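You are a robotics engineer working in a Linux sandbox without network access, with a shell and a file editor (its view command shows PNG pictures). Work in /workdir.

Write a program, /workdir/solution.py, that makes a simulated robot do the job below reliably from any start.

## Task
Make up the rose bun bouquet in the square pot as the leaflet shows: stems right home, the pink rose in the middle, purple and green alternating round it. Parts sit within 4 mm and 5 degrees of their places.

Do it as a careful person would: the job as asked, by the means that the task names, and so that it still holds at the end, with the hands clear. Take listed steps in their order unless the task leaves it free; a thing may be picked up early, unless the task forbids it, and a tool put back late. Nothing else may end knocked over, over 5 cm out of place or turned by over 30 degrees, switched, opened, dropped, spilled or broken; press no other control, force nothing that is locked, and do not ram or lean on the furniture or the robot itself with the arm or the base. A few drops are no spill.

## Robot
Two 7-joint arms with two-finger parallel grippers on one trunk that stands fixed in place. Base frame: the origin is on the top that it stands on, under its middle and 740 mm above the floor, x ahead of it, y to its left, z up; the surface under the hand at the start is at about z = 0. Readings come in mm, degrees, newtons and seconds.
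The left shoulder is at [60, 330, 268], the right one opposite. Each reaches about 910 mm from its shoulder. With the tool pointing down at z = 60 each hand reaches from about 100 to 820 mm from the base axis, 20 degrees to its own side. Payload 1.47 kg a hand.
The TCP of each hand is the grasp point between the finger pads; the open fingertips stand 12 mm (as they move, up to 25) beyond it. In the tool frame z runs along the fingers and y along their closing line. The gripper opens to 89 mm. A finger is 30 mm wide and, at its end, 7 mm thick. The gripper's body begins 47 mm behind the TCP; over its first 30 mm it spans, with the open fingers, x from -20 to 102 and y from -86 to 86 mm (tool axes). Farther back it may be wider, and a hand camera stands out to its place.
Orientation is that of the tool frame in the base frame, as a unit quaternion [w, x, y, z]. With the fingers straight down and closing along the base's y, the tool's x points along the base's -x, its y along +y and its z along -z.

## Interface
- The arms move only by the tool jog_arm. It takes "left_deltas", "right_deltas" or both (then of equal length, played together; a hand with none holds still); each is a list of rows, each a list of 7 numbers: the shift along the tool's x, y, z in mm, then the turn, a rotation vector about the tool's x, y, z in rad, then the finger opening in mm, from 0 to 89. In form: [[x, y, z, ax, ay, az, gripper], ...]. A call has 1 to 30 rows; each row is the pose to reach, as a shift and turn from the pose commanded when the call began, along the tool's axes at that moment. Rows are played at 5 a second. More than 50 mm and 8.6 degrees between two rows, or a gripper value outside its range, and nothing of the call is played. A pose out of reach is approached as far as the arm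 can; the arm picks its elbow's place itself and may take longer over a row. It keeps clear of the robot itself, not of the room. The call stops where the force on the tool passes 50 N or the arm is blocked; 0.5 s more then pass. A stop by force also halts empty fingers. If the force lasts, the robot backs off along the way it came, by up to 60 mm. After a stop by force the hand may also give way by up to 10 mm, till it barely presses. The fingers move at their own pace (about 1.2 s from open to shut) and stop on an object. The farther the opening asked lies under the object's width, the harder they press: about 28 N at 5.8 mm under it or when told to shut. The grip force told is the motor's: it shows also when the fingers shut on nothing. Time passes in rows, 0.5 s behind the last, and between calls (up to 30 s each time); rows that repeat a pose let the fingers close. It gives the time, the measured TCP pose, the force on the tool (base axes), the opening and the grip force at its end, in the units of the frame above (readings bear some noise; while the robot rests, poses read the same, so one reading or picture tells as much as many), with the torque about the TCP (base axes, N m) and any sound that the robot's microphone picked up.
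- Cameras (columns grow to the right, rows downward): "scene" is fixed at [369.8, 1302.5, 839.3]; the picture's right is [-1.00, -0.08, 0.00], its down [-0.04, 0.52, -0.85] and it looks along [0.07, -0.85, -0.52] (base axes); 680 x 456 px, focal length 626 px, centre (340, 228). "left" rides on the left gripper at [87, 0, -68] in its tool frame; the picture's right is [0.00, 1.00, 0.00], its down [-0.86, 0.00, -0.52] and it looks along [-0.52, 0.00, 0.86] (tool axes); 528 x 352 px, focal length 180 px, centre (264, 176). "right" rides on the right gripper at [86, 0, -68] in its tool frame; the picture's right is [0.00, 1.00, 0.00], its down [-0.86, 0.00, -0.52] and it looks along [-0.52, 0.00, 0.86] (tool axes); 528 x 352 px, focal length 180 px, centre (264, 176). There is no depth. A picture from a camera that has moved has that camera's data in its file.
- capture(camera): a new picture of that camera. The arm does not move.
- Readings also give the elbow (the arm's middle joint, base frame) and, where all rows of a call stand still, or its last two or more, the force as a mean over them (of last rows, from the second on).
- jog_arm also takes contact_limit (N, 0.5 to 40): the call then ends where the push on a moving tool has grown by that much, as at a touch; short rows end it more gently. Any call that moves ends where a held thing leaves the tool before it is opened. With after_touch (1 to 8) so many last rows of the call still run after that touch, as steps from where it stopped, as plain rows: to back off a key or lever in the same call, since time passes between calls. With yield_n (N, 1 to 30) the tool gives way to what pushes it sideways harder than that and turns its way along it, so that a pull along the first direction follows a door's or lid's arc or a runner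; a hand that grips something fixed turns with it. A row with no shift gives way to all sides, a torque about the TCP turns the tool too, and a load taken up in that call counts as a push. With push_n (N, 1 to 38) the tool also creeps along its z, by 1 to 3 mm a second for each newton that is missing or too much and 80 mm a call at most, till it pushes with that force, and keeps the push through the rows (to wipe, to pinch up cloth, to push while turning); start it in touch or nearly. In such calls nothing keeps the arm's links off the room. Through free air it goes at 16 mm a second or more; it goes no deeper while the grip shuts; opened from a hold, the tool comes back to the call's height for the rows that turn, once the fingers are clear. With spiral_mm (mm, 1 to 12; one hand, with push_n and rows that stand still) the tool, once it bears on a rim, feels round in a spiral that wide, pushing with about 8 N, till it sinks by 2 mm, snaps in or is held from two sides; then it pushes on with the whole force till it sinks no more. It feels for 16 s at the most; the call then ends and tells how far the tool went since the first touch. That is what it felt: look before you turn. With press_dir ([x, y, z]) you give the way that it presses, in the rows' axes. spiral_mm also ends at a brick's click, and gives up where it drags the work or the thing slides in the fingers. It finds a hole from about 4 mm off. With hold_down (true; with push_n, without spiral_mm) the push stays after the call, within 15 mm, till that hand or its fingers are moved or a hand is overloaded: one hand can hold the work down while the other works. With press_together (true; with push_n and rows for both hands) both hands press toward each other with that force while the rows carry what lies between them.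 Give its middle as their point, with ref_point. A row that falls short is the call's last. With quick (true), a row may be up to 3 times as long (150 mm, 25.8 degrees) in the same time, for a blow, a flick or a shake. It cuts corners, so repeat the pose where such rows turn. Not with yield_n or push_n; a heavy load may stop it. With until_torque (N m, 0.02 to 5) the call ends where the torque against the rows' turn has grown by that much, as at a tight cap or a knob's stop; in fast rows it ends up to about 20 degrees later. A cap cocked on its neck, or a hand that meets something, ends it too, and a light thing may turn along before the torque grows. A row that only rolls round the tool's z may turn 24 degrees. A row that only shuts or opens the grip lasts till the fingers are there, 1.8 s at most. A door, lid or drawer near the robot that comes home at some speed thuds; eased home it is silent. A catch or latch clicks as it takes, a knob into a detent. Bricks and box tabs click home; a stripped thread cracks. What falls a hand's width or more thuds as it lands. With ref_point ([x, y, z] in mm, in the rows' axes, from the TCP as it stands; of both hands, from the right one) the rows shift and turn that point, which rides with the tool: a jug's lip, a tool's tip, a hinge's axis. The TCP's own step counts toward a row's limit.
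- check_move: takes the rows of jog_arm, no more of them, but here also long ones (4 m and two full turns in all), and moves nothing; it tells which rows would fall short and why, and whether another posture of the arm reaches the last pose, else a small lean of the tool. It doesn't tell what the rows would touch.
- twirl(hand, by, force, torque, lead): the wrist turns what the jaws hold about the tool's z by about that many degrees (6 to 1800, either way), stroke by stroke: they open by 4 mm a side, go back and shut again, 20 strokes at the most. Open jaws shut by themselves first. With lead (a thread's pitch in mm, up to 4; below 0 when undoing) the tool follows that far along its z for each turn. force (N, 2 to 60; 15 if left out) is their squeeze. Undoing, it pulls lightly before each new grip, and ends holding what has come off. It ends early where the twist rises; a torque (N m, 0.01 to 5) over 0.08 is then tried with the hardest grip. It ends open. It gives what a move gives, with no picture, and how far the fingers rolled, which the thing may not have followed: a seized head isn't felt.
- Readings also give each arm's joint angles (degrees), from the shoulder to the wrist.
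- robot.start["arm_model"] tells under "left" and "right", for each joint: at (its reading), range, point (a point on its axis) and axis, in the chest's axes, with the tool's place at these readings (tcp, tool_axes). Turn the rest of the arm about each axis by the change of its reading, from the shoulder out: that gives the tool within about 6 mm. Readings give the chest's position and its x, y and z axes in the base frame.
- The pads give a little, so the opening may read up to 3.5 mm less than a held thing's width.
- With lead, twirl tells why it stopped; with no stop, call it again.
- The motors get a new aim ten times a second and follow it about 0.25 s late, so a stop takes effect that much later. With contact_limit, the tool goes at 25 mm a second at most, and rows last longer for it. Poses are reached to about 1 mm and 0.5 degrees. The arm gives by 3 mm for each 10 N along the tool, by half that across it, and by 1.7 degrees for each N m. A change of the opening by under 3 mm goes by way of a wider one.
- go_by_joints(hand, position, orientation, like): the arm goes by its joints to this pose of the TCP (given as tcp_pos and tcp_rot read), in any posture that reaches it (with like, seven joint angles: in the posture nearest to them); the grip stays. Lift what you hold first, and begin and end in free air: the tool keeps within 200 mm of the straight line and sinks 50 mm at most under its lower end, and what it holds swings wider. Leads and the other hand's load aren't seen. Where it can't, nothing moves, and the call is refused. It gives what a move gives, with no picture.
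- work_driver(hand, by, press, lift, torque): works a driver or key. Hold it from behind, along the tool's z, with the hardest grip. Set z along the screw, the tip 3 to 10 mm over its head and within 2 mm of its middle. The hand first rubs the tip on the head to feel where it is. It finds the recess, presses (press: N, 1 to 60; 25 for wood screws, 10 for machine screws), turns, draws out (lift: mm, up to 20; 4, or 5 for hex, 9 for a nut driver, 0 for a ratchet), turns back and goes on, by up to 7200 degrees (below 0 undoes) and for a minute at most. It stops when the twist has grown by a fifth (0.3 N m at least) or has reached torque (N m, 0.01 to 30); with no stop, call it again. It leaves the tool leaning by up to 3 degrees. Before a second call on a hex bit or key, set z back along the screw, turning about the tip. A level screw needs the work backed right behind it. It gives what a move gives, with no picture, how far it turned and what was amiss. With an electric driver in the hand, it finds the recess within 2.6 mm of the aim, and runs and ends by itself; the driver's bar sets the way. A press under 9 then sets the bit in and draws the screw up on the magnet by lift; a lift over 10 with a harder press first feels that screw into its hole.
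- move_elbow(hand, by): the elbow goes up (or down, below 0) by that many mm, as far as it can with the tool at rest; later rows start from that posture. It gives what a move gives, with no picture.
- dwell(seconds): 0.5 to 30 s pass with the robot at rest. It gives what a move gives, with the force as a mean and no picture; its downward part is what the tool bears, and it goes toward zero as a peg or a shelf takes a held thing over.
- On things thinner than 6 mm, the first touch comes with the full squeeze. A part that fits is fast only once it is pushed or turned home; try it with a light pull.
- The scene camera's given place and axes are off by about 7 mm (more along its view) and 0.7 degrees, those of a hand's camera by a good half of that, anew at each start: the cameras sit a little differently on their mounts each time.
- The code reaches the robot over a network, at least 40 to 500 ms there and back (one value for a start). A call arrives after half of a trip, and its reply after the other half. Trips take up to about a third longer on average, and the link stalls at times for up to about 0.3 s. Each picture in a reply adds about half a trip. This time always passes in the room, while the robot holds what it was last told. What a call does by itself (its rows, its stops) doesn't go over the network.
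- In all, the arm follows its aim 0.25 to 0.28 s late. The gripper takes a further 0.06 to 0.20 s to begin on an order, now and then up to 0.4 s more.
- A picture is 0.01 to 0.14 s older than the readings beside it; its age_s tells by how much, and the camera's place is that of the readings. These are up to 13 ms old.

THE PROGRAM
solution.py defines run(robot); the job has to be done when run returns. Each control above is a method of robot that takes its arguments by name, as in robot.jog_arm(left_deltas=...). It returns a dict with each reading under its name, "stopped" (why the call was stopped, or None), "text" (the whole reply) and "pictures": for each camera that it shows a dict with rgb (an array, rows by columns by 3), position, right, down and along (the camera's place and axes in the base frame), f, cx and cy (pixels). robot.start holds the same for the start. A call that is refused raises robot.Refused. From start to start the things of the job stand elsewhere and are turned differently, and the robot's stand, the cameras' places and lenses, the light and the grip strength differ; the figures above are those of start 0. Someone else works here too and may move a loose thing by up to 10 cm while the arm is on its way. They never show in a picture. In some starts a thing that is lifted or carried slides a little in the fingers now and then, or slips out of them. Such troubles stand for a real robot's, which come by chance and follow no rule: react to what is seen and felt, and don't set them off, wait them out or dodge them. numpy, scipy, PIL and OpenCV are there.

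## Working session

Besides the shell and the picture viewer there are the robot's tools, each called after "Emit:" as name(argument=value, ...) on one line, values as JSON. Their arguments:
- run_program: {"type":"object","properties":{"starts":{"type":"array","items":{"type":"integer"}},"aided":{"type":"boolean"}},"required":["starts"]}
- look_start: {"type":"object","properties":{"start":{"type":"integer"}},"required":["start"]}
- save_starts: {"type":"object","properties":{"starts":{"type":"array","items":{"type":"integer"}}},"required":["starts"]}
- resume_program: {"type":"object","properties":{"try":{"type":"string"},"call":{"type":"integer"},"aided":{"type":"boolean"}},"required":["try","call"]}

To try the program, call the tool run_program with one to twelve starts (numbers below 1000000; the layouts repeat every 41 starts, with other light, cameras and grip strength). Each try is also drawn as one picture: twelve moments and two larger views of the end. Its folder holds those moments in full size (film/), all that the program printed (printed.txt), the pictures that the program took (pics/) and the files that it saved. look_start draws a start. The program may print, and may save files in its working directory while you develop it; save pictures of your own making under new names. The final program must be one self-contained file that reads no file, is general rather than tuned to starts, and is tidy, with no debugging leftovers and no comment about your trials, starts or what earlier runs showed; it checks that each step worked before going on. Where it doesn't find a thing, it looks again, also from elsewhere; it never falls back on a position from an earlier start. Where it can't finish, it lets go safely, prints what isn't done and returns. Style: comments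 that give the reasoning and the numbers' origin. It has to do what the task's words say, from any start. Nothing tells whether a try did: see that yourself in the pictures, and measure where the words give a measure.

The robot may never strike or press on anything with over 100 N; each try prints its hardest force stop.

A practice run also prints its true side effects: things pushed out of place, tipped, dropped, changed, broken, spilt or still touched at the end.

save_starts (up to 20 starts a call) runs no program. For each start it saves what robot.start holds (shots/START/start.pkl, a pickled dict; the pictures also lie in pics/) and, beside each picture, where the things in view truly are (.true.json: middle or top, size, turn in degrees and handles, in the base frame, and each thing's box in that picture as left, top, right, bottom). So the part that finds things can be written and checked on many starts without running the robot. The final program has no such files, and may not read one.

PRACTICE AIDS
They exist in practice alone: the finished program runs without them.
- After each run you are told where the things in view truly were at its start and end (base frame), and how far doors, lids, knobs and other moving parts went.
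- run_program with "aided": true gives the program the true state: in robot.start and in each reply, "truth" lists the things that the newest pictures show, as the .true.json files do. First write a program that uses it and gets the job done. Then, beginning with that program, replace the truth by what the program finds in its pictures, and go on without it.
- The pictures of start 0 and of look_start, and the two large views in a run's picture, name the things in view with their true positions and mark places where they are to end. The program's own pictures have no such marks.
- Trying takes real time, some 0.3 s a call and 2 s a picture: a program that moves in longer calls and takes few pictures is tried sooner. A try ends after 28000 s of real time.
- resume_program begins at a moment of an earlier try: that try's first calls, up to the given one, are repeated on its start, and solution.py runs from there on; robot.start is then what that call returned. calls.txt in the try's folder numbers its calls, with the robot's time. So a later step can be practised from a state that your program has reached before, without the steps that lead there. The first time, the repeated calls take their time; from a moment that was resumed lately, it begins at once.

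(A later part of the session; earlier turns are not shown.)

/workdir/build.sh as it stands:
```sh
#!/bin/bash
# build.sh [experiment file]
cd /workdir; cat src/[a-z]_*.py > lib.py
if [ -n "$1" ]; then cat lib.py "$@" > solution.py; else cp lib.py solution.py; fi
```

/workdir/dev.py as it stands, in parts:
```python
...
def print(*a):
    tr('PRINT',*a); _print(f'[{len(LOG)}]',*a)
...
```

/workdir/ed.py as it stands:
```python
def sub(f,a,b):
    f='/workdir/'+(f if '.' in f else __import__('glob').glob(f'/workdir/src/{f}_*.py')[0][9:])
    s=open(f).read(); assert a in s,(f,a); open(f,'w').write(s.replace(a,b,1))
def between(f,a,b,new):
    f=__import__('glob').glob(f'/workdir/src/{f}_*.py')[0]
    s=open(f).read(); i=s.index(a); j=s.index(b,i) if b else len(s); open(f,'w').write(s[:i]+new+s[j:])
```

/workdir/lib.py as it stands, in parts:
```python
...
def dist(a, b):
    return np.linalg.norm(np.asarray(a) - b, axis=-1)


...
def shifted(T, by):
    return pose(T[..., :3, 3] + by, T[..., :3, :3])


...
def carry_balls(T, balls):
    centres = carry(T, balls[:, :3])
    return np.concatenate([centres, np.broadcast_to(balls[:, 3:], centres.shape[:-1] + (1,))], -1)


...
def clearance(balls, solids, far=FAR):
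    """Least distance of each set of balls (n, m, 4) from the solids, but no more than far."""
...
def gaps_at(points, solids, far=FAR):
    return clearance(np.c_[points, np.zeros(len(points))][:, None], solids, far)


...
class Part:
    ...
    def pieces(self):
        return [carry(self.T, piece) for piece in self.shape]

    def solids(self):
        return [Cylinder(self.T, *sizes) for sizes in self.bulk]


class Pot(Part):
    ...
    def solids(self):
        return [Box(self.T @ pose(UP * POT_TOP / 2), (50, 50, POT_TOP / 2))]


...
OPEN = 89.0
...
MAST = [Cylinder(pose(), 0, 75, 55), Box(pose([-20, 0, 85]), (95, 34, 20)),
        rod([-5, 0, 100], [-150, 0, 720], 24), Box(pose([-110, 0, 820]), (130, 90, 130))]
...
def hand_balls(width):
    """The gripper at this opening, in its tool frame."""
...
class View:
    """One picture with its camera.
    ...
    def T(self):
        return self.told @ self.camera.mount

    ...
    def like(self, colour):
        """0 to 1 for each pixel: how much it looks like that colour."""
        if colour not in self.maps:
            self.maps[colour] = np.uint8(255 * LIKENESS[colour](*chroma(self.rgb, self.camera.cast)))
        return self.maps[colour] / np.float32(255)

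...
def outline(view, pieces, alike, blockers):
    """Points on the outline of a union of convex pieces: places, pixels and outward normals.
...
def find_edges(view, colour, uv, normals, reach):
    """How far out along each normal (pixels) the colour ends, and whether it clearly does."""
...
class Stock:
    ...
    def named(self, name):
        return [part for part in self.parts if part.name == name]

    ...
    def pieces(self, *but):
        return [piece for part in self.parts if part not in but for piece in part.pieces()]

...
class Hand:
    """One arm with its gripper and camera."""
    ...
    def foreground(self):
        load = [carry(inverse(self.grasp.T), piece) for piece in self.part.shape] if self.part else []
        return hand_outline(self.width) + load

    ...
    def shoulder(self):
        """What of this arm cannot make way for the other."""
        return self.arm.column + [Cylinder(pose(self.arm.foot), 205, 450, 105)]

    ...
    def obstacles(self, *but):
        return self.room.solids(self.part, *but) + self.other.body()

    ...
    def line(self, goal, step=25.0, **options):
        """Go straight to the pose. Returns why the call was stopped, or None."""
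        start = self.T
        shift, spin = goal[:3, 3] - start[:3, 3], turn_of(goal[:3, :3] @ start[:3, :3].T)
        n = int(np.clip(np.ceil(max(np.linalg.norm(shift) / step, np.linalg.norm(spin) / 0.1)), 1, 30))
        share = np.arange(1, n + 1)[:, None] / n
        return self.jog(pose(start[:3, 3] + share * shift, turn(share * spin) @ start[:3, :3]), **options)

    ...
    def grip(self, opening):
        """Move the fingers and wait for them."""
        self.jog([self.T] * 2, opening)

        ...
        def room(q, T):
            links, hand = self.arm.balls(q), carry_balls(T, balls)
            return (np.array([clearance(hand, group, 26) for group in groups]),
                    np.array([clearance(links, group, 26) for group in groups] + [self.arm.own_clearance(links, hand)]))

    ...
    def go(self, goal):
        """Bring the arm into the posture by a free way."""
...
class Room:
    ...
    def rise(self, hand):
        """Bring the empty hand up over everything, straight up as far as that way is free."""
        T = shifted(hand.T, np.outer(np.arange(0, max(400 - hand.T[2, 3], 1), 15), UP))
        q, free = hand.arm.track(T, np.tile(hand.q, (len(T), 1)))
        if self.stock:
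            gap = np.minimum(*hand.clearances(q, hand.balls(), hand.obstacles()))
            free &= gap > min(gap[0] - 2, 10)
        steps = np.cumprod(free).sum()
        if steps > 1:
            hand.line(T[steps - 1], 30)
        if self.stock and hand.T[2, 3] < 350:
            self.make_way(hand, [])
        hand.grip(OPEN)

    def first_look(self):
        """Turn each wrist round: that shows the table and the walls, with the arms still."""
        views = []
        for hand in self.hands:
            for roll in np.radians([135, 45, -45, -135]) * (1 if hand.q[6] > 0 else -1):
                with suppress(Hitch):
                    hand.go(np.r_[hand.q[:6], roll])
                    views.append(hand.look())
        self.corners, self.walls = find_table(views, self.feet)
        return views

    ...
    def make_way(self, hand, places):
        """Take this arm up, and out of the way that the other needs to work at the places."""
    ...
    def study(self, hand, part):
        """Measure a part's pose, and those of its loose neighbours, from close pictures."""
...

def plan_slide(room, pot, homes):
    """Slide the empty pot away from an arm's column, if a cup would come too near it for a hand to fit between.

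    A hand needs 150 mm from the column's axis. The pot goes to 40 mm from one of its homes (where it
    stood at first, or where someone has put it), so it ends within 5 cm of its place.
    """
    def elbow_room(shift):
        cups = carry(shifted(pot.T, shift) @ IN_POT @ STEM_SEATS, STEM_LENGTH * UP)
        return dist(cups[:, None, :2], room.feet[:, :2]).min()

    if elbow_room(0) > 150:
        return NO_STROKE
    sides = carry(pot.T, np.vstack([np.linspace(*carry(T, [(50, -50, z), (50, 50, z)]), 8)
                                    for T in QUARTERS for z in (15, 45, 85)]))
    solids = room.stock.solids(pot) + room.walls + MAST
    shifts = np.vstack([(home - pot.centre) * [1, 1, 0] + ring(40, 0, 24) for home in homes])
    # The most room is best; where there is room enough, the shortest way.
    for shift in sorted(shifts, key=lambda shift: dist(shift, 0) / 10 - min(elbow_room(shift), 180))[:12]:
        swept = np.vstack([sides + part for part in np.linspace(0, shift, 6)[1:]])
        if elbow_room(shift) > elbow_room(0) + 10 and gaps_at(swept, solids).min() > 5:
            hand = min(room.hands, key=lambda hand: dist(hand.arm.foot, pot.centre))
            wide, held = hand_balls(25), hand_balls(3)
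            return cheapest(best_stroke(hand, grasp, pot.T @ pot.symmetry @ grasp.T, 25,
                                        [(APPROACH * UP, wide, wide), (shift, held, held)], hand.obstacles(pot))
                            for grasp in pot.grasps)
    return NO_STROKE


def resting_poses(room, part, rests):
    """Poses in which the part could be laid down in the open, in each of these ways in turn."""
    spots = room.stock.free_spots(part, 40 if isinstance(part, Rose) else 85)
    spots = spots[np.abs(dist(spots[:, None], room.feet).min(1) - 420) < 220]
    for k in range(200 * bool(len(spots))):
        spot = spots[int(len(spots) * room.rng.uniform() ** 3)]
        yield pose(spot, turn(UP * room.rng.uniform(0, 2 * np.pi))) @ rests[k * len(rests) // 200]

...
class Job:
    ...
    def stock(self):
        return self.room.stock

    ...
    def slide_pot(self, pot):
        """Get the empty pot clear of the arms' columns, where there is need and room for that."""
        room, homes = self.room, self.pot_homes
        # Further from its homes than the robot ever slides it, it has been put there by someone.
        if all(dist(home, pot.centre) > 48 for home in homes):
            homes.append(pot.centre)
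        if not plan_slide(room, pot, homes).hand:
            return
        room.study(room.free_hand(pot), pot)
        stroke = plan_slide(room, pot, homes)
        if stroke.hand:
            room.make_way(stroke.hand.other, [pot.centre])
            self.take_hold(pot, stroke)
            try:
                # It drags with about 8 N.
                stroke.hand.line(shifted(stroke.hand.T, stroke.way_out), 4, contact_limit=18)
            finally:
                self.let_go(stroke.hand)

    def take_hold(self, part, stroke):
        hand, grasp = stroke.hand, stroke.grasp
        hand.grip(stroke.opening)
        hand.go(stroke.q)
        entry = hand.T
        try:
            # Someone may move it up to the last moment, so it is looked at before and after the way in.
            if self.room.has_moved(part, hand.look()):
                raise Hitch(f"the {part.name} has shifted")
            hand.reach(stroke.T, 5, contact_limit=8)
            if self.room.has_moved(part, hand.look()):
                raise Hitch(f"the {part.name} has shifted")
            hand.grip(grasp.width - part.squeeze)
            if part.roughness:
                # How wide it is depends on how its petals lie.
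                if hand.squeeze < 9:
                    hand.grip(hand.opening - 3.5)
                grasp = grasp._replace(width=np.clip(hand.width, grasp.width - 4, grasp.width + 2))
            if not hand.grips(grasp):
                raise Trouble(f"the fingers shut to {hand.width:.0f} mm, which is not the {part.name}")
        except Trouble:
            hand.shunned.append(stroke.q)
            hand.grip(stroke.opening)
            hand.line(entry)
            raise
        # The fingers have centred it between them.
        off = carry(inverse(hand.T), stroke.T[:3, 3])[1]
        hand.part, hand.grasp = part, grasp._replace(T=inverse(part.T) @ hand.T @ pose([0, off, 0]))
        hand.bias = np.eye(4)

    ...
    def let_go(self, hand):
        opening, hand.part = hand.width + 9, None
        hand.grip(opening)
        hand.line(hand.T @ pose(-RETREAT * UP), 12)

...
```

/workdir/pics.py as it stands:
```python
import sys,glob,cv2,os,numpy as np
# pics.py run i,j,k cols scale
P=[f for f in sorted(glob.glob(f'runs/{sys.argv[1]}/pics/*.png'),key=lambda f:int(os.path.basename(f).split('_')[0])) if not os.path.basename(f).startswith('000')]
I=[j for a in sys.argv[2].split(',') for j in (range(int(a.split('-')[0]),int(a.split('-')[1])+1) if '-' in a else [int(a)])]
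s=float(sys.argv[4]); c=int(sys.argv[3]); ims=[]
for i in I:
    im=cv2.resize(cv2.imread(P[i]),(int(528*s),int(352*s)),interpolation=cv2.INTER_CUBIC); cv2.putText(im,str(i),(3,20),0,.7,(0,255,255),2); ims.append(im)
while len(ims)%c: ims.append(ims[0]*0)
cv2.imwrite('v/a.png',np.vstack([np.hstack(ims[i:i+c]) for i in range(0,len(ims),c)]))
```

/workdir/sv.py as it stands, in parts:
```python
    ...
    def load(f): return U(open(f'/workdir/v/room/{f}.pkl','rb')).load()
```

```bash
cd /workdir && python final.py 026_start44 026_start64 026_start65 026_start85 026_start48 026_start58 026_start99 026_start50 026_start89 026_start62; for r in 85 58; do echo == $r; grep -v '  pic' runs/026_start$r/trace.txt | cut -c1-200 | awk '/pick/{exit} {print}' | tail -22; done; echo; grep -v '  pic\|   fit' runs/026_start99/trace.txt | cut -c1-170 | sed -n '5,75p'
```

```text
026_start44 holder [ 0.  0. 84.] yaw 1.0 tilt 0 | pin r1.0 side0.0 z217.0 t0 | cup r41.6 side0.5 z114.0 t22 | pur r68.9 side0.2 z173.0 t22 | cup r42.6 side0.3 z114.0 t22 | gre r68.1 side1.4 z173.0 t22 | cup r41.4 side-0.5 z114.0 t22 | pur r67.7 side-0.6 z173.0 t22 | cup r42.3 side-1.6 z114.0 t22 | gre r68.6 side-1.7 z173.0 t22
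026_start64 holder [-0.5 -0.9 84. ] yaw -1.0 tilt 0 | pin r1.0 side0.0 z217.0 t0 | cup r42.2 side0.2 z114.0 t22 | pur r68.2 side-0.5 z173.0 t22 | cup r41.2 side-0.0 z114.0 t22 | gre r68.7 side1.7 z173.0 t22 | cup r42.4 side-0.8 z114.0 t22 | pur r68.7 side1.7 z173.0 t22 | cup r42.0 side1.2 z114.0 t22 | gre r68.2 side-0.5 z173.0 t22
026_start65 holder [-0.4 -0.9 84. ] yaw 0.0 tilt 0 | pin r1.0 side0.0 z217.0 t0 | cup r42.4 side-0.2 z114.0 t22 | pur r69.3 side1.6 z173.0 t22 | cup r41.4 side-0.5 z114.0 t22 | gre r68.4 side-1.9 z173.0 t22 | cup r42.4 side-0.2 z114.0 t22 | pur r68.6 side0.4 z173.0 t22 | cup r43.0 side1.1 z114.0 t22 | gre r68.9 side-0.6 z173.0 t22
026_start85 holder [-0.6  0.8 84. ] yaw 0.0 tilt 0 | pin r2.2 side0.0 z217.0 t0 | cup r42.3 side-0.9 z114.0 t22 | pur r68.7 side0.4 z173.0 t22 | cup r42.4 side0.1 z114.0 t22 | gre r68.7 side0.4 z173.0 t22 | cup r41.4 side0.2 z114.0 t22 | pur r68.6 side-0.6 z173.0 t22 | cup r42.4 side0.1 z114.0 t22 | gre r67.9 side1.6 z173.0 t22
026_start48 holder [ 1.  -0.2 84. ] yaw 0.0 tilt 0 | pin r2.0 side0.0 z217.0 t0 | cup r42.4 side0.4 z114.0 t22 | pur r67.7 side1.0 z173.0 t22 | cup r42.2 side-1.0 z114.0 t22 | gre r68.8 side-0.6 z173.0 t22 | cup r42.4 side0.4 z114.0 t22 | pur r68.6 side-2.0 z173.0 t22 | cup r42.4 side0.4 z114.0 t22 | gre r69.1 side0.7 z173.0 t22
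026_start58 holder [-0.4 -0.9 84. ] yaw 0.0 tilt 0 | pin r1.4 side0.0 z217.0 t0 | cup r42.4 side0.5 z114.0 t22 | pur r68.0 side0.3 z173.0 t22 | cup r41.4 side0.2 z114.0 t22 | gre r68.9 side0.6 z173.0 t22 | cup r42.7 side-0.4 z114.0 t22 | pur r68.4 side-0.7 z173.0 t22 | cup r42.4 side0.5 z114.0 t22 | gre r67.7 side1.2 z173.0 t22
026_start99 holder [ 0.9 -0.4 84. ] yaw 0.0 tilt 0 | pin r1.0 side0.0 z217.0 t0 | cup r42.5 side-0.4 z114.0 t22 | pur r69.1 side1.1 z173.0 t22 | cup r42.2 side0.5 z114.0 t22 | gre r69.5 side0.2 z173.0 t22 | cup r42.2 side0.5 z114.0 t22 | pur r68.5 side-0.2 z173.0 t22 | cup r42.5 side-0.4 z114.0 t22 | gre r68.5 side-0.2 z173.0 t22
026_start50 holder [ 0.  0. 84.] yaw 0.0 tilt 0 | pin r2.0 side0.0 z217.0 t0 | cup r42.0 side-0.5 z114.0 t22 | pur r69.1 side0.6 z173.0 t22 | cup r42.0 side0.5 z114.0 t22 | gre r69.1 side0.6 z173.0 t22 | cup r43.0 side0.5 z114.0 t22 | pur r68.0 side-0.4 z173.0 t22 | cup r42.0 side0.5 z114.0 t22 | gre r69.0 side-0.4 z173.0 t22
026_start89 holder [ 0.  0. 84.] yaw -1.0 tilt 0 | pin r1.0 side0.0 z217.0 t0 | cup r41.6 side0.6 z114.0 t22 | pur r68.0 side-0.0 z173.0 t22 | cup r42.2 side-0.2 z114.0 t22 | gre r67.4 side0.8 z173.0 t22 | cup r42.2 side-0.2 z114.0 t22 | pur r68.2 side1.4 z173.0 t22 | cup r42.4 side1.2 z114.0 t22 | gre r68.8 side0.6 z173.0 t22
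026_start62 holder [-0.8 -0.6 84. ] yaw 0.0 tilt 0 | pin r1.4 side0.0 z217.0 t0 | cup r42.2 side0.3 z114.0 t22 | pur r68.4 side1.0 z173.0 t22 | cup r42.2 side0.3 z114.0 t22 | gre r69.3 side-0.0 z173.0 t22 | cup r42.2 side0.3 z114.0 t22 | pur r69.4 side1.0 z173.0 t22 | cup r42.1 side-0.7 z114.0 t22 | gre r69.1 side-2.0 z173.0 t22
== 85
[54] survey -> 18 views, walls 2, missing [] hol[213. 478.  95.] pot[212. 239.  50.] ste[639. 622.  25.] ste[436. 400. 107.] ste[432. 318. 107.] ste[642. 366.  24.] gre[88. -1. 19.] gre[449.  39.  26.
[54] inspect 
[54] slide_pot 
[60]     fit pot 2 S 0.69/503 moved [ 0.5 -0.2 -0.3] 0.1 err [-0.4 -0.2 -0.7] tilt 0.2/0
[60]     fit pot 2 S 0.69/503 moved [ 0.5 -0.2 -0.3] 0.1 err [-0.4 -0.2 -0.7] tilt 0.2/0
[60] plan_transfer -> holder [213.3 477.8  95. ] cost 6.7 left 20/53 open 71 direct 1.1s
[67]     fit pot 2 S 0.82/556 moved [0.4 0.2 0.1] 0.1 err [ 0.   0.  -0.4] tilt 0.1/0
[67]     fit pot 2 S 0.82/556 moved [0.4 0.2 0.1] 0.1 err [ 0.   0.  -0.4] tilt 0.1/0
[71]     fit holder 2 S 0.95/615 moved [ 0.  -0.5  0.1] 0.1 err [ 0.3 -0.7 -0.3] tilt 0.0/0
[71]     fit holder 2 S 0.95/615 moved [ 0.  -0.5  0.1] 0.1 err [ 0.3 -0.7 -0.3] tilt 0.0/0
[71] plan_transfer -> holder [213.3 477.3  95. ] cost 8.8 left 20/53 open 71 direct 1.2s
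== 58
[47] survey -> 18 views, walls 2, missing [] hol[209. 584.  95.] pot[231. 331.  50.] ste[361. 332.  24.] ste[422. 768.  24.] ste[512. 484.  24.] ste[515. 589.  25.] gre[234.  14.  26.] gre[155.  33.  
[47] inspect 
[47] slide_pot 
[53]     fit pot 2 S 0.06/508 moved [ 5.8  1.1 -0. ] 2.1 err [ 28.8 -70.1  -0.3] tilt 0.0/0
[53]     fit pot 2 S 0.06/508 moved [ 5.8  1.1 -0. ] 2.1 err [ 28.8 -70.1  -0.3] tilt 0.0/0
[53] PRINT Setback: the pot is not where it was.
[87] survey -> 14 views, walls 2, missing [] hol[209. 584.  95.] pot[208. 402.  50.] ste[361. 332.  24.] ste[515. 588.  25.] ste[422. 767.  24.] ste[512. 484.  24.] gre[234.  15.  27.] gre[155.  33.  
[87] inspect 
[87] slide_pot 
[87] plan_transfer -> holder [208.7 584.2  95.2] cost 7.6 left 20/53 open 71 direct 1.0s
[93]     fit pot 2 S 0.89/478 moved [ 0.4 -0.  -0.2] 0.2 err [-0.2  0.3 -0.4] tilt 0.2/0
[93]     fit pot 2 S 0.89/478 moved [ 0.4 -0.  -0.2] 0.2 err [-0.2  0.3 -0.4] tilt 0.2/0
[98]     fit holder 2 S 0.91/731 moved [0.1 0.4 0.2] 0.1 err [-0.2 -0.4  0.1] tilt 0.1/0
[98]     fit holder 2 S 0.91/731 moved [0.1 0.4 0.2] 0.1 err [-0.2 -0.4  0.1] tilt 0.1/0
[98] plan_transfer -> holder [208.8 584.6  95. ] cost 9.4 left 20/53 open 71 direct 0.9s

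[61]    jog_arm left [314.0, 359.5, 94.1] F [-5.1, -2.4, 3.3] w 5.4 27.3 
[63] plan_transfer -> holder [209.5 585.   94.9] cost 6.6 left 20/53 open 71 direct 1.1s
[72] plan_transfer -> holder [209.2 584.4  95. ] cost 8.7 left -20/53 open 71 direct 1.2s
[72] pick 
[76]    jog_arm left [212.5, 586.1, 165.8] F [0.4, -0.7, -0.7] w 70.9 0.0 
[80] fit 
[90] insert 
[93]    jog_arm left [269.1, 338.1, 264.4] F [-0.7, 0.3, -1.6] w 54.1 27.7 
[96]    jog_arm left [269.5, 340.9, 212.8] F [0.4, -1.0, -1.7] w 54.1 28.2 ['stopped in row 18 (left hand): touch']
[98] inspect 
[102] plan_transfer -> stem [512.4 484.3  24.9] cost 8.5 left 58/53 open 71 direct 2.3s
[107] plan_transfer -> stem [512.6 483.4  24.2] cost 10.4 left 58/53 open 71 direct 0.7s
[107] pick 
[112]    jog_arm left [511.7, 496.1, 37.2] F [-0.1, -0.8, -0.5] w 70.7 0.1 
[116] fit 
[123] insert 
[126]    jog_arm left [194.8, 382.8, 206.6] F [0.3, 0.6, 0.3] w 54.3 27.3 
[129]    jog_arm left [210.8, 376.0, 167.7] F [-1.6, -0.2, 0.2] w 54.3 27.9 ['stopped in row 14 (left hand): touch']
[130]    jog_arm left [212.7, 376.3, 166.4] F [-3.8, 1.1, 9.8] w 54.3 27.8 
[132] inspect 
[137] plan_transfer -> stem [516.4 588.6  25.1] cost 5.5 left 58/53 open 71 direct 2.2s
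[142] plan_transfer -> stem [516.8 578.1  24.5] cost 7.3 left 45/53 open 71 direct 0.9s
[142] pick 
[147]    jog_arm left [519.4, 590.9, 36.2] F [-0.3, 0.0, 0.2] w 70.6 0.0 
[151] fit 
[154] insert 
[156]    jog_arm left [238.5, 258.5, 205.4] F [-0.6, 0.5, -0.4] w 54.4 27.3 
[159]    jog_arm left [246.7, 274.6, 165.8] F [-0.8, -0.7, -0.6] w 54.4 27.5 ['stopped in row 15 (left hand): touch']
[160]    jog_arm left [247.1, 274.2, 165.3] F [-1.9, -4.1, 10.5] w 54.4 27.9 
[162] inspect 
[167] plan_transfer -> stem [362.3 332.1  24.2] cost 13.2 left 78/7 open 25 relay [109.5 764.5   2.8] 3.8s
[174] plan_transfer -> stem [362.2 331.9  24.2] cost 14.5 left -78/7 open 25 relay [-74.2 852.    2.8] 2.5s
[174] pick 
[178]    jog_arm left [387.3, 353.9, 35.9] F [0.3, 1.0, 0.4] w 25.1 0.0 
[182] lay_down 
[187]    jog_arm left [-26.0, 807.3, 35.1] F [0.1, 0.6, 0.1] w 7.0 28.1 ['stopped in row 26 (left hand): touch']
[189] inspect 
[189] plan_transfer -> stem [-12.2 776.6  24.1] cost 5.2 left 35/53 open 71 direct 1.3s
[194] plan_transfer -> stem [-15.8 773.6  24.2] cost 7.3 left 35/53 open 71 direct 0.6s
[194] pick 
[200]    jog_arm left [-6.6, 762.1, 35.4] F [0.1, 0.8, -0.7] w 70.9 0.0 
[204] fit 
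[207] insert 
[209]    jog_arm left [296.4, 421.0, 207.1] F [-0.5, -0.6, -0.5] w 54.4 27.3 
[212]    jog_arm left [290.1, 407.6, 170.3] F [-1.0, 0.4, -0.4] w 54.4 28.2 ['stopped in row 14 (left hand): touch']
[213]    jog_arm left [290.1, 406.7, 166.5] F [-1.8, 1.8, 11.1] w 54.4 28.1 
[215] inspect 
[220] plan_transfer -> stem [422.9 767.8  24.5] cost 13.8 left 78/7 open 25 relay [ 31.7 796.9   2.8] 2.1s
[227] plan_transfer -> stem [422.5 767.9  24.3] cost 16.0 left 78/7 open 25 relay [-38.2 809.9   2.8] 2.2s
[227] pick 
[233]    jog_arm left [454.6, 737.6, 32.2] F [-0.5, -0.5, 0.0] w 25.2 0.2 
[237] lay_down 
[243]    jog_arm left [11.0, 784.4, 32.8] F [-0.2, -0.3, 0.9] w 7.3 27.6 ['stopped in row 25 (left hand): touch']
[245] inspect 
[245] plan_transfer -> stem [ 47.9 763.8  24.1] cost 4.9 left 35/53 open 71 direct 0.9s
[250] plan_transfer -> stem [ 46.3 759.4  24.5] cost 6.9 left 35/53 open 71 direct 0.8s
[250] pick 
[254]    jog_arm left [60.5, 751.2, 34.9] F [0.2, -1.3, 0.0] w 70.7 0.0 
[258] fit 
[261] insert 
[263]    jog_arm left [343.8, 303.3, 209.2] F [-0.3, 0.3, 0.1] w 53.9 28.7 
[266]    jog_arm left [328.3, 309.2, 167.6] F [1.3, 0.1, 1.0] w 53.9 28.0 ['stopped in row 15 (left hand): touch']
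[267]    jog_arm left [328.4, 308.8, 167.1] F [3.5, -0.6, 10.8] w 53.9 27.8 
[269] inspect 
[273] plan_transfer -> green rose [234.4  14.6  25.7] cost 12.2 left 26/47 open 64.8 direct 7.0s
[278] plan_transfer -> green rose [234.  15.  27.] cost 14.2 left 26/47 open 64.8 direct 2.8s
[278] pick 
[282]    jog_arm left [237.2, 5.3, 46.3] F [-0.1, -1.1, -0.1] w 64.6 0.1 
[287] fit 
[288] REFUSED go_by_joints it found no way there; nothing moved {'hand': 'left', 'position': [585.0, 143.7, 437.8], 'orientation': [0.6, 0.3, 0.8, -0.0], 'like': [34.9, -
[289] REFUSED go_by_joints it found no way there; nothing moved {'hand': 'left', 'position': [585.0, 143.7, 437.8], 'orientation': [0.6, 0.3, 0.8, -0.0], 'like': [34.9, -
```

```bash
cd /workdir && cat > t37.py <<'E'
# when did a thing move
import pickle,sys,numpy as np
_,LOG=pickle.load(open(f'runs/{sys.argv[1]}/log.pkl','rb')); LOG=[l for l in LOG if not isinstance(l[1],str)]
prev=None; last=0
for i,(k,r) in enumerate(LOG):
    if k!='capture': continue
    for t in r.get('truth') or []:
        if sys.argv[2] in t['name']:
            c=(t['centre'],t['yaw'])
            if c!=prev: print(last,'->',i+1,c)
            prev=c; last=i+1
E
python t37.py 026_start99 rack; grep -n "sv\|def load" sv.py | head; cat sv.py
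```

```text
0 -> 6 ([348.0, 570.0, 20.0], -90.0)
227 -> 232 ([354.0, 567.0, 20.0], -92.0)
1:# sv.py run call : replay and pickle the room (for offline planning) as v/room/<run>_<call>.pkl ; load(f)
20:    def load(f): return U(open(f'/workdir/v/room/{f}.pkl','rb')).load()
# sv.py run call : replay and pickle the room (for offline planning) as v/room/<run>_<call>.pkl ; load(f)
import sys,pickle,importlib.util,os,io
if __name__=='__main__':
    from replay import replayer
    run,until=sys.argv[1],int(sys.argv[2])
    sp=importlib.util.spec_from_file_location('sol',f'runs/{run}/solution.py'); m=importlib.util.module_from_spec(sp); sys.modules['sol']=m; sp.loader.exec_module(m)
    R=replayer(run); R.until=until; job=m.Job(R)
    try: job.work()
    except R.Stop: pass
    except Exception as e: print('EXC',repr(e))
    for h in job.room.hands: h.robot=None
    for v in job.room.views: v.maps={}; v.drawn_for=None; v.far=None
    os.makedirs('v/room',exist_ok=True); pickle.dump(job,open(f'v/room/{run}_{until}.pkl','wb'))
else:
    exec(open('/workdir/lib.py').read()); np.set_printoptions(suppress=True,precision=1,linewidth=220); G=globals()
    class OldGrasp(Grasp):
        def __new__(c,*a): return Grasp(*(a if len(a)==5 else a[:2]+(11,)+a[2:]))
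    class U(pickle.Unpickler):
        def find_class(s,mod,n): return OldGrasp if n=='Grasp' else G[n] if mod=='sol' else super().find_class(mod,n)
    def load(f): return U(open(f'/workdir/v/room/{f}.pkl','rb')).load()
```

```bash
cd /workdir && cat runs/026_start99/trace.txt | cut -c1-200 | sed -n '/^\[220\]/,/^\[237\]/p'; python - <<'E'
import pickle,numpy as np
_,LOG=pickle.load(open(f'runs/026_start99/log.pkl','rb')); LOG=[l for l in LOG if not isinstance(l[1],str)]
for i in range(223,234):
    k,r=LOG[i]
    print(i+1,k,r.get('time'),r.get('left_tcp_pos'),r.get('left_ft_force'),r.get('left_joint angles'),r.get('left_elbow'),r.get('stopped'))
E
```

```text
[220]   pic 69 left
[220]     fit holder 2 S 0.96/405 moved [-2.   0.5  0.1] 0.3 err [ 0.1  0.1 -0.2] tilt 0.0/0
[220]     fit stem 2 A 0.84/152 moved [ 0.7  0.5 -0.4] 0.8 err [-0.3 -0.1 -0.2] tilt 22.3/22
[220]     fit holder 2 A 0.97/410 moved [0.  0.1 0.2] 0.1 err [ 0.2  0.2 -0.1] tilt 0.1/0
[220]     fit stem 2 A 0.97/116 moved [-0.4 -0.4 -1. ] 2.3 err [-0.2  0.8 -0.9] tilt 22.0/22
[220]     fit stem 2 A 0.97/180 moved [ 0.4 -1.1 -1.1] 1.1 err [ 0.   0.4 -0.8] tilt 22.7/22
[220] plan_transfer -> stem [422.9 767.8  24.5] cost 13.8 left 78/7 open 25 relay [ 31.7 796.9   2.8] 2.1s
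[223]   pic 70 left
[227]   pic 71 left
[227]     fit stem 2 A 0.97/295 moved [-0.4  0.  -0.2] 2.5 err [-0.7  1.1 -0.2] tilt 77.1/78
[227]     fit stem 2 A 0.97/295 moved [-0.4  0.  -0.2] 2.5 err [-0.7  1.1 -0.2] tilt 77.1/78
[227] plan_transfer -> stem [422.5 767.9  24.3] cost 16.0 left 78/7 open 25 relay [-38.2 809.9   2.8] 2.2s
[227] pick 
[232]   pic 72 left
[232]     fit stem 1 S 0.90/125 moved [ 0.2 -0.5  0. ] 0.1 err [-0.5  0.6 -0.2] tilt 77.1/78
[233]    jog_arm left [454.6, 737.6, 32.2] F [-0.5, -0.5, 0.0] w 25.2 0.2 
[234]   pic 73 left
[234]     fit stem 1 S 0.89/128 moved [-0.2 -0.5  0. ] 0.1 err [-0.9  0.5 -0.2] tilt 77.1/78
[237]   pic 74 left
224 go_by_joints 407.2 [409.3, 709.8, 194.4] [-0.7, -0.1, -0.3] [-57.0, 8.7, 15.0, 113.6, -18.0, 56.2, 100.9] [121.9, 401.9, 549.2] None
225 go_by_joints 409.3 [297.3, 725.6, 88.4] [-0.7, 0.3, 0.0] [-81.2, 13.2, 17.2, 126.2, 14.4, 45.4, 43.3] [95.2, 443.4, 542.0] None
226 go_by_joints 411.3 [318.6, 723.4, 64.0] [0.2, -0.4, 0.8] [-86.6, 15.7, 22.7, 131.6, 35.1, 34.1, -11.5] [88.0, 455.0, 539.3] None
227 capture None None None None None None
228 jog_arm 416.0 [318.4, 723.6, 64.0] [-0.1, 0.2, 0.4] [-86.5, 15.7, 22.6, 131.6, 35.0, 34.1, -11.3] [88.0, 455.0, 539.3] None
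229 go_by_joints 417.6 [323.7, 635.4, 108.9] [0.1, 0.0, -0.1] [-77.7, 8.5, 17.1, 128.9, 24.9, 60.2, -30.9] [91.6, 416.4, 551.5] None
230 go_by_joints 419.1 [412.5, 638.6, 105.7] [-0.5, 0.7, 0.4] [-58.1, 16.8, 15.0, 116.2, 2.8, 57.9, -65.2] [142.1, 435.4, 534.2] None
231 go_by_joints 420.4 [455.1, 736.7, 101.7] [0.2, 0.5, -0.6] [-57.8, 27.4, 13.9, 102.5, -8.9, 51.5, -83.7] [165.4, 474.5, 503.7] None
232 capture None None None None None None
233 jog_arm 424.2 [454.6, 737.6, 32.2] [-0.5, -0.5, 0.0] [-56.2, 34.1, 11.8, 104.8, -11.6, 42.0, -81.6] [182.0, 495.4, 482.3] None
234 capture None None None None None None
```

```bash
cd /workdir && cat src/d_arm.py; timeout 300 python sv.py 026_start99 227
```

```text
# ------------------------------------------------------------------ the robot's body
# Sizes come from the data sheet and from pictures of one arm taken by the other.

OPEN = 89.0
MOST_LEAN = 50 * DEG  # further back than this, go_by_joints swings the elbow aside of its own accord
CAMERA = pose([86.5, 0, -67.5],
              Rotation.from_matrix(np.array([[0, 1, 0], [-0.856, 0, -0.517],
                                             [-0.517, 0, 0.856]]).T).as_matrix())

# The mast between the arms: foot, plate, leaning pole, head.
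MAST = [Cylinder(pose(), 0, 75, 55), Box(pose([-20, 0, 85]), (95, 34, 20)),
        rod([-5, 0, 100], [-150, 0, 720], 24), Box(pose([-110, 0, 820]), (130, 90, 130))]
MAST_BALLS = np.vstack([chain([0, 0, 35], [0, 0, 60], 2, 55), chain([50, 0, 88], [-90, 0, 88], 5, 32),
                        chain([-5, 0, 100], [-150, 0, 720], 20, 26)])

# Balls on the left arm's links 1 to 6 with all joints at zero, from its foot; the right arm is
# its mirror image.
LINK_BALLS = [
    [(0, -10, 268, 62)],
    [(0, -82, 268, 56), (0, -85, 330, 50), (0, -72, 392, 54), (0, -8, 405, 58)],
    [(3, 0, 470, 54), (30, 0, 525, 56), (52, -10, 561, 58)],
    [(52, 75, 561, 56), (20, 75, 615, 52), (-15, 62, 660, 54), (-25, 0, 675, 58)],
    [(-25, 0, 745, 52), (-25, 30, 800, 48), (-25, 62, 850, 44), (-25, 62, 904, 50)],
    [(-25, 0, 904, 52), (-65, 0, 893, 50), (-101, 0, 890, 52), (-101, 0, 945, 45)]]


def hand_balls(width):
    """The gripper at this opening, in its tool frame."""
    tip, inner = finger_tip(width), width / 2
    joint = np.array([inner + 10, tip - 46])
    knee = np.array([np.interp(width, [0, 50, OPEN], [46, 67, 80]),
                     np.interp(width, [0, 50, OPEN], [-42, -52, -67])])
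    side = [(x, inner + 3.6, tip - back, 3.8) for x in (-12, -4, 4, 12)
            for back in (3.5, 11, 19, 27, 35)]
    side += [(x, inner + 7, tip, 0) for x in (-15, 15)] + [(x, inner, tip, 0) for x in (-15, 15)]
    side += [(x, inner + 9, tip - back, 5.5) for x in (-4, 4) for back in (16, 26, 36)]
    side += [(x, *joint, 10) for x in (-7, 7)] + [(0, *knee, 11), (0, *(joint + knee) / 2, 11)]
    side += [(x, y, -63, 18) for x in (-7, 18) for y in (12, 37)]
    side += [(2, 23, -90, 34), (0, 18, -125, 39), (0, 42, -163, 13)]
    middle = [(0, 0, -165, 42), (-44, 0, -90, 22), (-44, 0, -110, 22),
              (94, 0, -82, 22), (70, 0, -101, 12), (50, 0, -114, 12)]
    return np.vstack([side, np.multiply(side, [1, -1, 1, 1]), middle])


class Arm:
    """Kinematics of one arm from the model in robot.start; all methods take stacks."""

    def __init__(self, start, hand):
        model, chest = start["arm_model"][hand], np.array(start["chest position"], float)
        self.low, self.high = np.radians(model["range"]).T
        self.points, self.axes = np.array(model["point"]) + chest, unit(model["axis"])
        self.tool = pose(model["tcp"] + chest,
                         Rotation.from_matrix(np.transpose(model["tool_axes"])).as_matrix())
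        # Restate the model with all joints at zero, where LINK_BALLS are given.
        links = self.links(-np.radians([model["at"]]))[0]
        self.points = np.array([carry(T, p) for T, p in zip(links, self.points)])
        self.axes = np.array([T[:3, :3] @ a for T, a in zip(links, self.axes)])
        self.tool = links[6] @ self.tool
        self.foot = self.points[0] * [1, 1, 0]
        self.link_balls = [np.multiply(b, [1, np.sign(self.foot[1]), 1, 1]) + np.r_[self.foot, 0]
                           for b in LINK_BALLS]
        self.column = [Cylinder(pose(self.foot), 0, 250, 52), Cylinder(pose(self.foot), 0, 22, 68),
                       Box(pose(self.foot + [-75, 0, 35]), (35, 35, 35))]
        self.column_balls = chain(self.foot + 20 * UP, self.foot + 230 * UP, 7, 52)
        # A table of elbow-up postures gives the numerical solver its first guesses.
        rng = np.random.default_rng(0)
        q = rng.uniform(self.low + 0.15, self.high - 0.15, (80000, 7))
        q[:, 1], q[:, 2] = rng.uniform(-1.3, 1.6, len(q)), rng.normal(0, 0.3, len(q))
        T = np.concatenate([self.forward(batch) for batch in np.split(q, 40)])
        useful = (T[:, 2, 3] > -50) & (T[:, 2, 3] < 600) & (T[:, 2, 2] < 0.5)
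        self.guesses, self.guess_tree = q[useful], cKDTree(self.key(T[useful]))

    @staticmethod
    def key(T):
        return np.c_[T[:, :3, 3] - 200 * T[:, :3, 2], 200 * T[:, :3, 2], 120 * T[:, :3, 0]]

    def links(self, q):
        """(n, 7, 4, 4): how each link has moved from the model's posture."""
        T, out = np.eye(4), []
        for i, (axis, point) in enumerate(zip(self.axes, self.points)):
            K = np.cross(np.eye(3), axis)
            s, c = np.sin(q[:, i, None, None]), np.cos(q[:, i, None, None])
            R = np.eye(3) + s * K + (1 - c) * (K @ K)
            T = T @ pose(point - R @ point, R)
            out.append(T)
        return np.stack(out, 1)

    def forward(self, q):
        return self.links(np.atleast_2d(q))[:, 6] @ self.tool

    def track(self, T, q, rounds=12):
        """Postures near q that reach the poses T, and which of them do."""
        q = np.array(q, float)
        live = np.arange(len(q))
        error = np.zeros(len(q))
        for k in range(rounds + 1):
            links = self.links(q[live])
            now = links[:, 6] @ self.tool
            # 300 mm of shift weigh as much as a radian of turn.
            e = np.c_[(T[live, :3, 3] - now[:, :3, 3]) / 300,
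                      turn_of(T[live, :3, :3] @ now[:, :3, :3].swapaxes(1, 2))]
            error[live] = np.linalg.norm(e, axis=1)
            go_on = error[live] > 5e-4
            if k == rounds or not go_on.any():
                break
            live, links, now, e = live[go_on], links[go_on], now[go_on], e[go_on]
            axes = (links[..., :3, :3] @ self.axes[..., None])[..., 0]
            points = (links[..., :3, :3] @ self.points[..., None])[..., 0] + links[..., :3, 3]
            Jt = np.concatenate([np.cross(axes, now[:, None, :3, 3] - points) / 300, axes], 2)
            # A joint near its limit is left to rest; the spare seventh joint takes over.
            ease = np.clip(self.margins(q[live]) / 0.3, 0.05, 1)[..., None]
            step = (ease * Jt @ np.linalg.solve(Jt.swapaxes(1, 2) @ (ease * Jt) + 0.001 * np.eye(6),
                                                e[..., None]))[..., 0]
            step *= np.minimum(1, 0.5 / np.abs(step).max(1))[:, None]
            q[live] = np.clip(q[live] + step, self.low + 0.07, self.high - 0.07)
        return q, error < 2e-3

    def margins(self, q):
        return np.minimum(q - self.low, self.high - q)

    def postures(self, T, tries=3):
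        """Postures that reach the poses T: (index of the pose, posture) for each one found."""
        index = np.repeat(np.arange(len(T)), tries)
        if not len(T):
            return index, np.zeros((0, 7))
        nearest = self.guess_tree.query(self.key(T), tries)[1].ravel()
        q, ok = self.track(T[index], self.guesses[nearest], 18)
        return index[ok], q[ok]

    def in_reach(self, T):
        """A cheap test: the wrist's axis lies 247 mm behind the TCP, within 725 of the shoulder."""
        return dist(T[:, :3, 3] - 247 * T[:, :3, 2], self.points[0]) < 724

    def awkwardness(self, q):
        """Cost of a posture: turned or leant back, elbow aside, near a joint's limit, stretched, wrist flipped."""
        tight = np.maximum(0.3 - self.margins(q), 0)
        return (5 * np.maximum(np.abs(q[:, 0]) - 1.6, 0) + 2 * np.maximum(np.abs(q[:, 2]) - 0.3, 0)
                + 20 * np.maximum(-q[:, 1] - 0.85 * MOST_LEAN, 0) + 8 * tight.sum(1)
                + 3 * np.maximum(0.9 - q[:, 3], 0) + 3 * np.clip(0.45 - q[:, 5], 0, 0.8))

    def balls(self, q):
        """(n, m, 4) balls of the links, from the shoulder out."""
        links = self.links(np.atleast_2d(q))
        return np.concatenate([carry_balls(links[:, i], b)
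                               for i, b in enumerate(self.link_balls)], 1)

    def own_clearance(self, links, hand):
        """Of the hand (balls) and the forearm from this arm's own column and upper arm."""
        a, b = hand[..., :3], links[:, :8, :3]
        squares = (a ** 2).sum(2)[:, :, None] - 2 * a @ b.swapaxes(1, 2) + (b ** 2).sum(2)[:, None]
        # The housings' edges stand out of the balls by up to 8 mm.
        gaps = np.sqrt(squares.clip(0)) - hand[:, :, None, 3] - links[:, None, :8, 3] - 8
        return np.minimum(clearance(np.concatenate([links[:, 12:], hand], 1), self.column), gaps.min((1, 2)))
```

```bash
cd /workdir && cat src/f_find.py | sed -n '/^def find_rack/,/^def [a-z]*_[a-z]*(.*$/p' | head -80; grep -n "^def \|^[A-Z_]* =" src/f_find.py; cat t34.py; python - <<'E'
from sv import *
j=load('026_start99_227'); st=j.stock
print(vars(st.rack))
E
```

```text
def find_rack(views, corners):
    """It is of the table's wood; what gives it away is the row of four dark holes in its top."""
    cell = 2
    grid = plan_grid(corners.min(0), corners.max(0), cell, 2 * RACK_HALF[2])
    dark, green, seen = votes(views, ["dot", "stem"], grid)
    dark *= (seen > 1) & on_table(corners, grid, 0)
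    # Unlike a dark line, a hole (8 mm wide) is darker than all that lies 10 mm from it.
    circle = np.abs(np.hypot(*np.mgrid[-5:6, -5:6]) - 5) < 0.6
    spot = dark - ndimage.maximum_filter(dark, footprint=circle)
    peaks = spot == ndimage.maximum_filter(spot, 7)
    holes = grid[peaks][np.argsort(-spot[peaks])[:100]] * [1, 1, 0]
    # Each of the darkest spots is tried as an inner hole, with the row running any way.
    T = (pose(holes)[:, None] @ spins(0.5) @ pose([RACK_PITCH / 2, 0, 0])).reshape(-1, 4, 4)
    row = carry(T, np.outer(np.arange(-1.5, 2) * RACK_PITCH, [1, 0, 0]))
    widened = ndimage.uniform_filter(ndimage.maximum_filter(spot, 3), 3).clip(0)
    # A stem may cover a hole; three holes alone would leave open at which end the fourth is.
    evidence = np.maximum(np.sqrt(widened), 0.3 * green).astype(np.float32)
    return T[sample(evidence, (row - grid[0, 0])[..., :2] / cell).sum(1).argmax()]


ROSE_COLOURS = ("green", "purple", "pink")
COLOURS = ("stem",) + ROSE_COLOURS


def colour_cells(views, colours, corners, rack, without=()):
3:FLOOR_DEPTH = 740.0
6:def batches(count, size):
11:def plan_grid(low, high, cell, z=0.0):
16:def votes(views, colours, points, blur=0.0, without=(), screen=None):
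43:def find_table(views, feet):
72:def on_table(corners, points, margin):
80:def oblong(half_x, half_y, x0=0.0, y0=0.0):
84:def border(half_x, half_y, width):
88:def filled(colour, z, half_x, half_y, weight, width=16):
93:POT_LOOK = filled("wood", 80, 50, 50, -1) + [("white", 80, oblong(50, 50), 0.5)]
94:BOARD_LOOK = filled("wood", 8, *BOARD_HALF[:2], -1) + [("white", 8, oblong(*BOARD_HALF[:2]), 0.5)]
97:def leaflet_edges(z):
104:LEAFLET_LOOK = ([("wood", 0, oblong(*LEAFLET_HALF[:2]), -2), ("wood", 0, oblong(210, 10, 0, -106), 1)]
108:def locate(views, look, low, high, cell, angles, corners):
135:def rectangles(views, look, symmetry, corners):
142:def find_rack(views, corners):
162:ROSE_COLOURS = ("green", "purple", "pink")
163:COLOURS = ("stem",) + ROSE_COLOURS
166:def colour_cells(views, colours, corners, rack, without=()):
179:def blobs(cells, volume):
188:def directions(n):
194:def densest(views, colour, near):
202:def stalk_guesses(views, blob, rim, known, rack):
233:def turned_by_leaves(views, T):
239:def clutter(cells):
from surveys import *
for f in sorted(glob.glob('v/sv/*.pkl')) if len(sys.argv)<2 else sys.argv[1:]:
    V,corners,truth=load(f); T=find_rack(V,corners)
    ts=[t for t in truth if 'stem rack' in t['name']]
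    if ts:
        e=dist(ts[0]['centre'][:2],T[:2,3]); a=(ts[0]['yaw']-np.degrees(np.arctan2(T[1,0],T[0,0]))+90)%180-90
        if e>4 or abs(a)>1.5: print(f,round(e),round(a),flush=True)
    else: print(f,'no truth')
{'T': array([[  0. ,  -1. ,   0. , 348. ],
       [  1. ,   0. ,   0. , 569.8],
       [  0. ,   0. ,   1. ,  20. ],
       [  0. ,   0. ,   0. ,   1. ]]), 'half': array([162.,  36.,  20.]), 'low': array([312. , 407.8,   0. ]), 'high': array([384. , 731.8,  40. ])}
```

```bash
cd /workdir && python - <<'E'
from sv import *
j=load('026_start99_227'); h=j.room.hands[0]
for w in (89,70,50,25): print(w,clearance(carry_balls(h.T,hand_balls(w))[None],h.obstacles()))
E
timeout 300 python sv.py 026_start85 60; python - <<'E'
from sv import *
j=load('026_start85_60'); room=j.room; pot=room.stock.named('pot')[0]
print([h.T[:3,3] for h in room.hands], plan_slide(room,pot,[pot.centre]).cost)
Hand.obstacles=lambda s,*but: s.room.solids(*but)+s.other.shoulder()
print(plan_slide(room,pot,[pot.centre]).cost)
E
grep -v '  pic\|   fit' runs/026_start50/trace.txt | cut -c1-170 | sed -n '/^\[19[0-9]\]/,/^\[27[0-9]\]/p'
```

```text
89 [28.2]
70 [17.2]
50 [6.7]
25 [-5.3]
[array([200.5, 760.2, 398.3]), array([254.4, 150.5, 159.1])] inf
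3.400238483589529
[190]    jog_arm left [443.5, -6.9, 34.7] F [0.0, 0.4, 1.0] w 70.3 0.0 
[194] fit 
[197] insert 
[199]    jog_arm left [384.4, 326.4, 208.3] F [0.2, -0.1, 0.1] w 53.9 26.1 
[202]    jog_arm left [385.6, 310.8, 167.1] F [0.5, 0.6, 0.5] w 53.9 26.6 ['stopped in row 15 (left hand): touch']
[203]    jog_arm left [387.2, 311.0, 166.8] F [-0.9, 3.6, 10.7] w 53.9 25.7 
[205] inspect 
[210] plan_transfer -> stem [-41.  234.1  24.4] cost 15.3 right 78/7 open 25 relay [550.   64.1   2.8] 4.1s
[219] plan_transfer -> stem [-40.4 233.9  24.8] cost 18.7 right -91/7 open 25 relay [547.5  38.    2.8] 21.3s
[219] pick 
[220] PRINT Setback: no free way for the right arm.
[220] inspect 
[220] plan_transfer -> stem [-40.4 233.9  24.8] cost 17.7 right 78/7 open 25 relay [571.9  40.7   2.8] 51.7s
[230] PRINT Setback: the right hand cannot get a look at the stem.
[230] inspect 
[230] plan_transfer -> stem [-40.4 233.9  24.8] cost 16.6 left 103/7 open 25 relay [540.6  68.5   2.8] 29.2s
[241] plan_transfer -> stem [-41.1 234.9  24. ] cost 20.0 left -123/53 open 62 relay [624.4 110.    2.8] 41.2s
[241] pick 
[246]    jog_arm left [-35.4, 236.3, 42.3] F [0.3, 0.7, 0.4] w 61.4 0.0 
[250] lay_down 
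[252] REFUSED go_by_joints it found no way there; nothing moved {'hand': 'left', 'position': [530.8, 78.0, 138.0], 'orientation': [-0.4, -0.2, 0.9, -0.1], 'like': [5.6, 4
[256]    jog_arm left [530.3, 78.0, 43.1] F [0.2, 0.1, 0.6] w 52.8 25.9 ['stopped in row 26 (left hand): touch']
[258] inspect 
[258] plan_transfer -> stem [532.9  75.8  24.1] cost 5.1 left 35/53 open 71 direct 0.9s
[263] plan_transfer -> stem [532.9  76.2  24.7] cost 7.0 left 25/53 open 71 direct 0.8s
[263] pick 
[269]    jog_arm left [517.0, 71.3, 34.8] F [-0.5, -0.3, 0.2] w 71.5 0.1 
[273] fit 
```

```bash
cd /workdir && cat > e_.py <<'E'
from ed import *
sub('k','def plan_slide(room, pot, homes):','def plan_slide(hand, pot, homes, solids):')
sub('k','''    def elbow_room(shift):
''','''    room = hand.room

    def elbow_room(shift):
''')
sub('k','''    solids = room.stock.solids(pot) + room.walls + MAST
''','''    things = room.stock.solids(pot) + room.walls + MAST
''')
sub('k','''gaps_at(swept, solids).min() > 5:
            hand = min(room.hands, key=lambda hand: dist(hand.arm.foot, pot.centre))
''','''gaps_at(swept, things).min() > 5:
''')
sub('k','(shift, held, held)], hand.obstacles(pot))','(shift, held, held)], solids)')
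between('m','''        if not plan_slide(room, pot, homes).hand:''','''    def take_hold''','''        hand = min(room.hands, key=lambda hand: dist(hand.arm.foot, pot.centre))
        if not plan_slide(hand, pot, homes, room.solids(pot) + hand.other.shoulder()).hand:
            return
        room.make_way(hand.other, [pot.centre])
        room.study(hand, pot)
        stroke = plan_slide(hand, pot, homes, hand.obstacles(pot))
        if stroke.hand:
            self.take_hold(pot, stroke)
            try:
                # It drags with about 8 N.
                hand.line(shifted(hand.T, stroke.way_out), 4, contact_limit=18)
            finally:
                self.let_go(hand)

''')
sub('m','''        hand.grip(OPEN)
        if isinstance(base''','''        room.set_fingers(hand, OPEN)
        if isinstance(base''')
sub('m','''        hand.grip(stroke.opening)
        hand.go(stroke.q)''','''        self.room.set_fingers(hand, stroke.opening)
        hand.go(stroke.q)''')
sub('j','''    def first_look(self):''','''    def set_fingers(self, hand, opening):
        """Bring the empty fingers to that opening; where they would sweep something, the hand rises first."""
        swept = np.vstack([hand_balls(width) for width in np.linspace(hand.width, opening, 6)])
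        if clearance(carry_balls(hand.T, swept)[None], hand.obstacles())[0] < 10:
            self.rise(hand)
        hand.grip(opening)

    def first_look(self):''')
E
python e_.py && ./build.sh dev.py && python -c "import solution" && awk 'length>120' lib.py; grep -n "\.grip(" src/*.py; grep -B1 "0.4[0-9]/" runs/026_start44/trace.txt | head -8 | cut -c1-150
```

```text
src/j_room.py:46:        hand.grip(OPEN)
src/j_room.py:53:        hand.grip(opening)
src/m_job.py:105:            hand.grip(grasp.width - part.squeeze)
src/m_job.py:109:                    hand.grip(hand.opening - 3.5)
src/m_job.py:115:            hand.grip(stroke.opening)
src/m_job.py:250:        hand.grip(opening)
src/m_job.py:329:                hand.grip(hand.opening)
[67]   pic 21 left
[67]     fit pot 1 S 0.41/254 moved [ 0.1 -0.4  0. ] 1.3 err [-0.4 -0.4 -0.5] tilt 0.0/0
```

```bash
cd /workdir && timeout 300 python sv.py 026_start44 66 && python pics.py 026_start44 21 1 2.5 && python - <<'E'
from sv import *
import glob,json
j=load('026_start44_66'); room=j.room; pot=room.stock.named('pot')[0]; h=room.hands[0]
_,LOG=pickle.load(open('runs/026_start44/log.pkl','rb')); LOG=[l for l in LOG if not isinstance(l[1],str)]
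p=dict(LOG[66][1]['pictures']['left'])
P=[f for f in sorted(glob.glob('runs/026_start44/pics/*.png'),key=lambda f:int(os.path.basename(f).split('_')[0])) if not os.path.basename(f).startswith('000')]
p['rgb']=cv2.imread(P[21])[...,::-1].copy()
v=View(p,h.camera,h.foreground())
im=cv2.resize(v.rgb[...,::-1],None,fx=2,fy=2,interpolation=cv2.INTER_CUBIC)
pl,uv,nn=outline(v,pot.pieces(),[],[])
gap,clear=find_edges(v,'white',uv,nn,2)
for q,g,cl in zip(uv,gap,clear): cv2.circle(im,tuple((q*2+.5).astype(int).tolist()),1,(0,255,255) if cl and abs(g)<1.2 else (0,0,255),-1)
w=cv2.resize(np.uint8(255*v.like('white')),None,fx=2,fy=2)
cv2.imwrite('v/a.png',np.hstack([im,np.dstack([w]*3)]))
E
```

```text
(no output)
```

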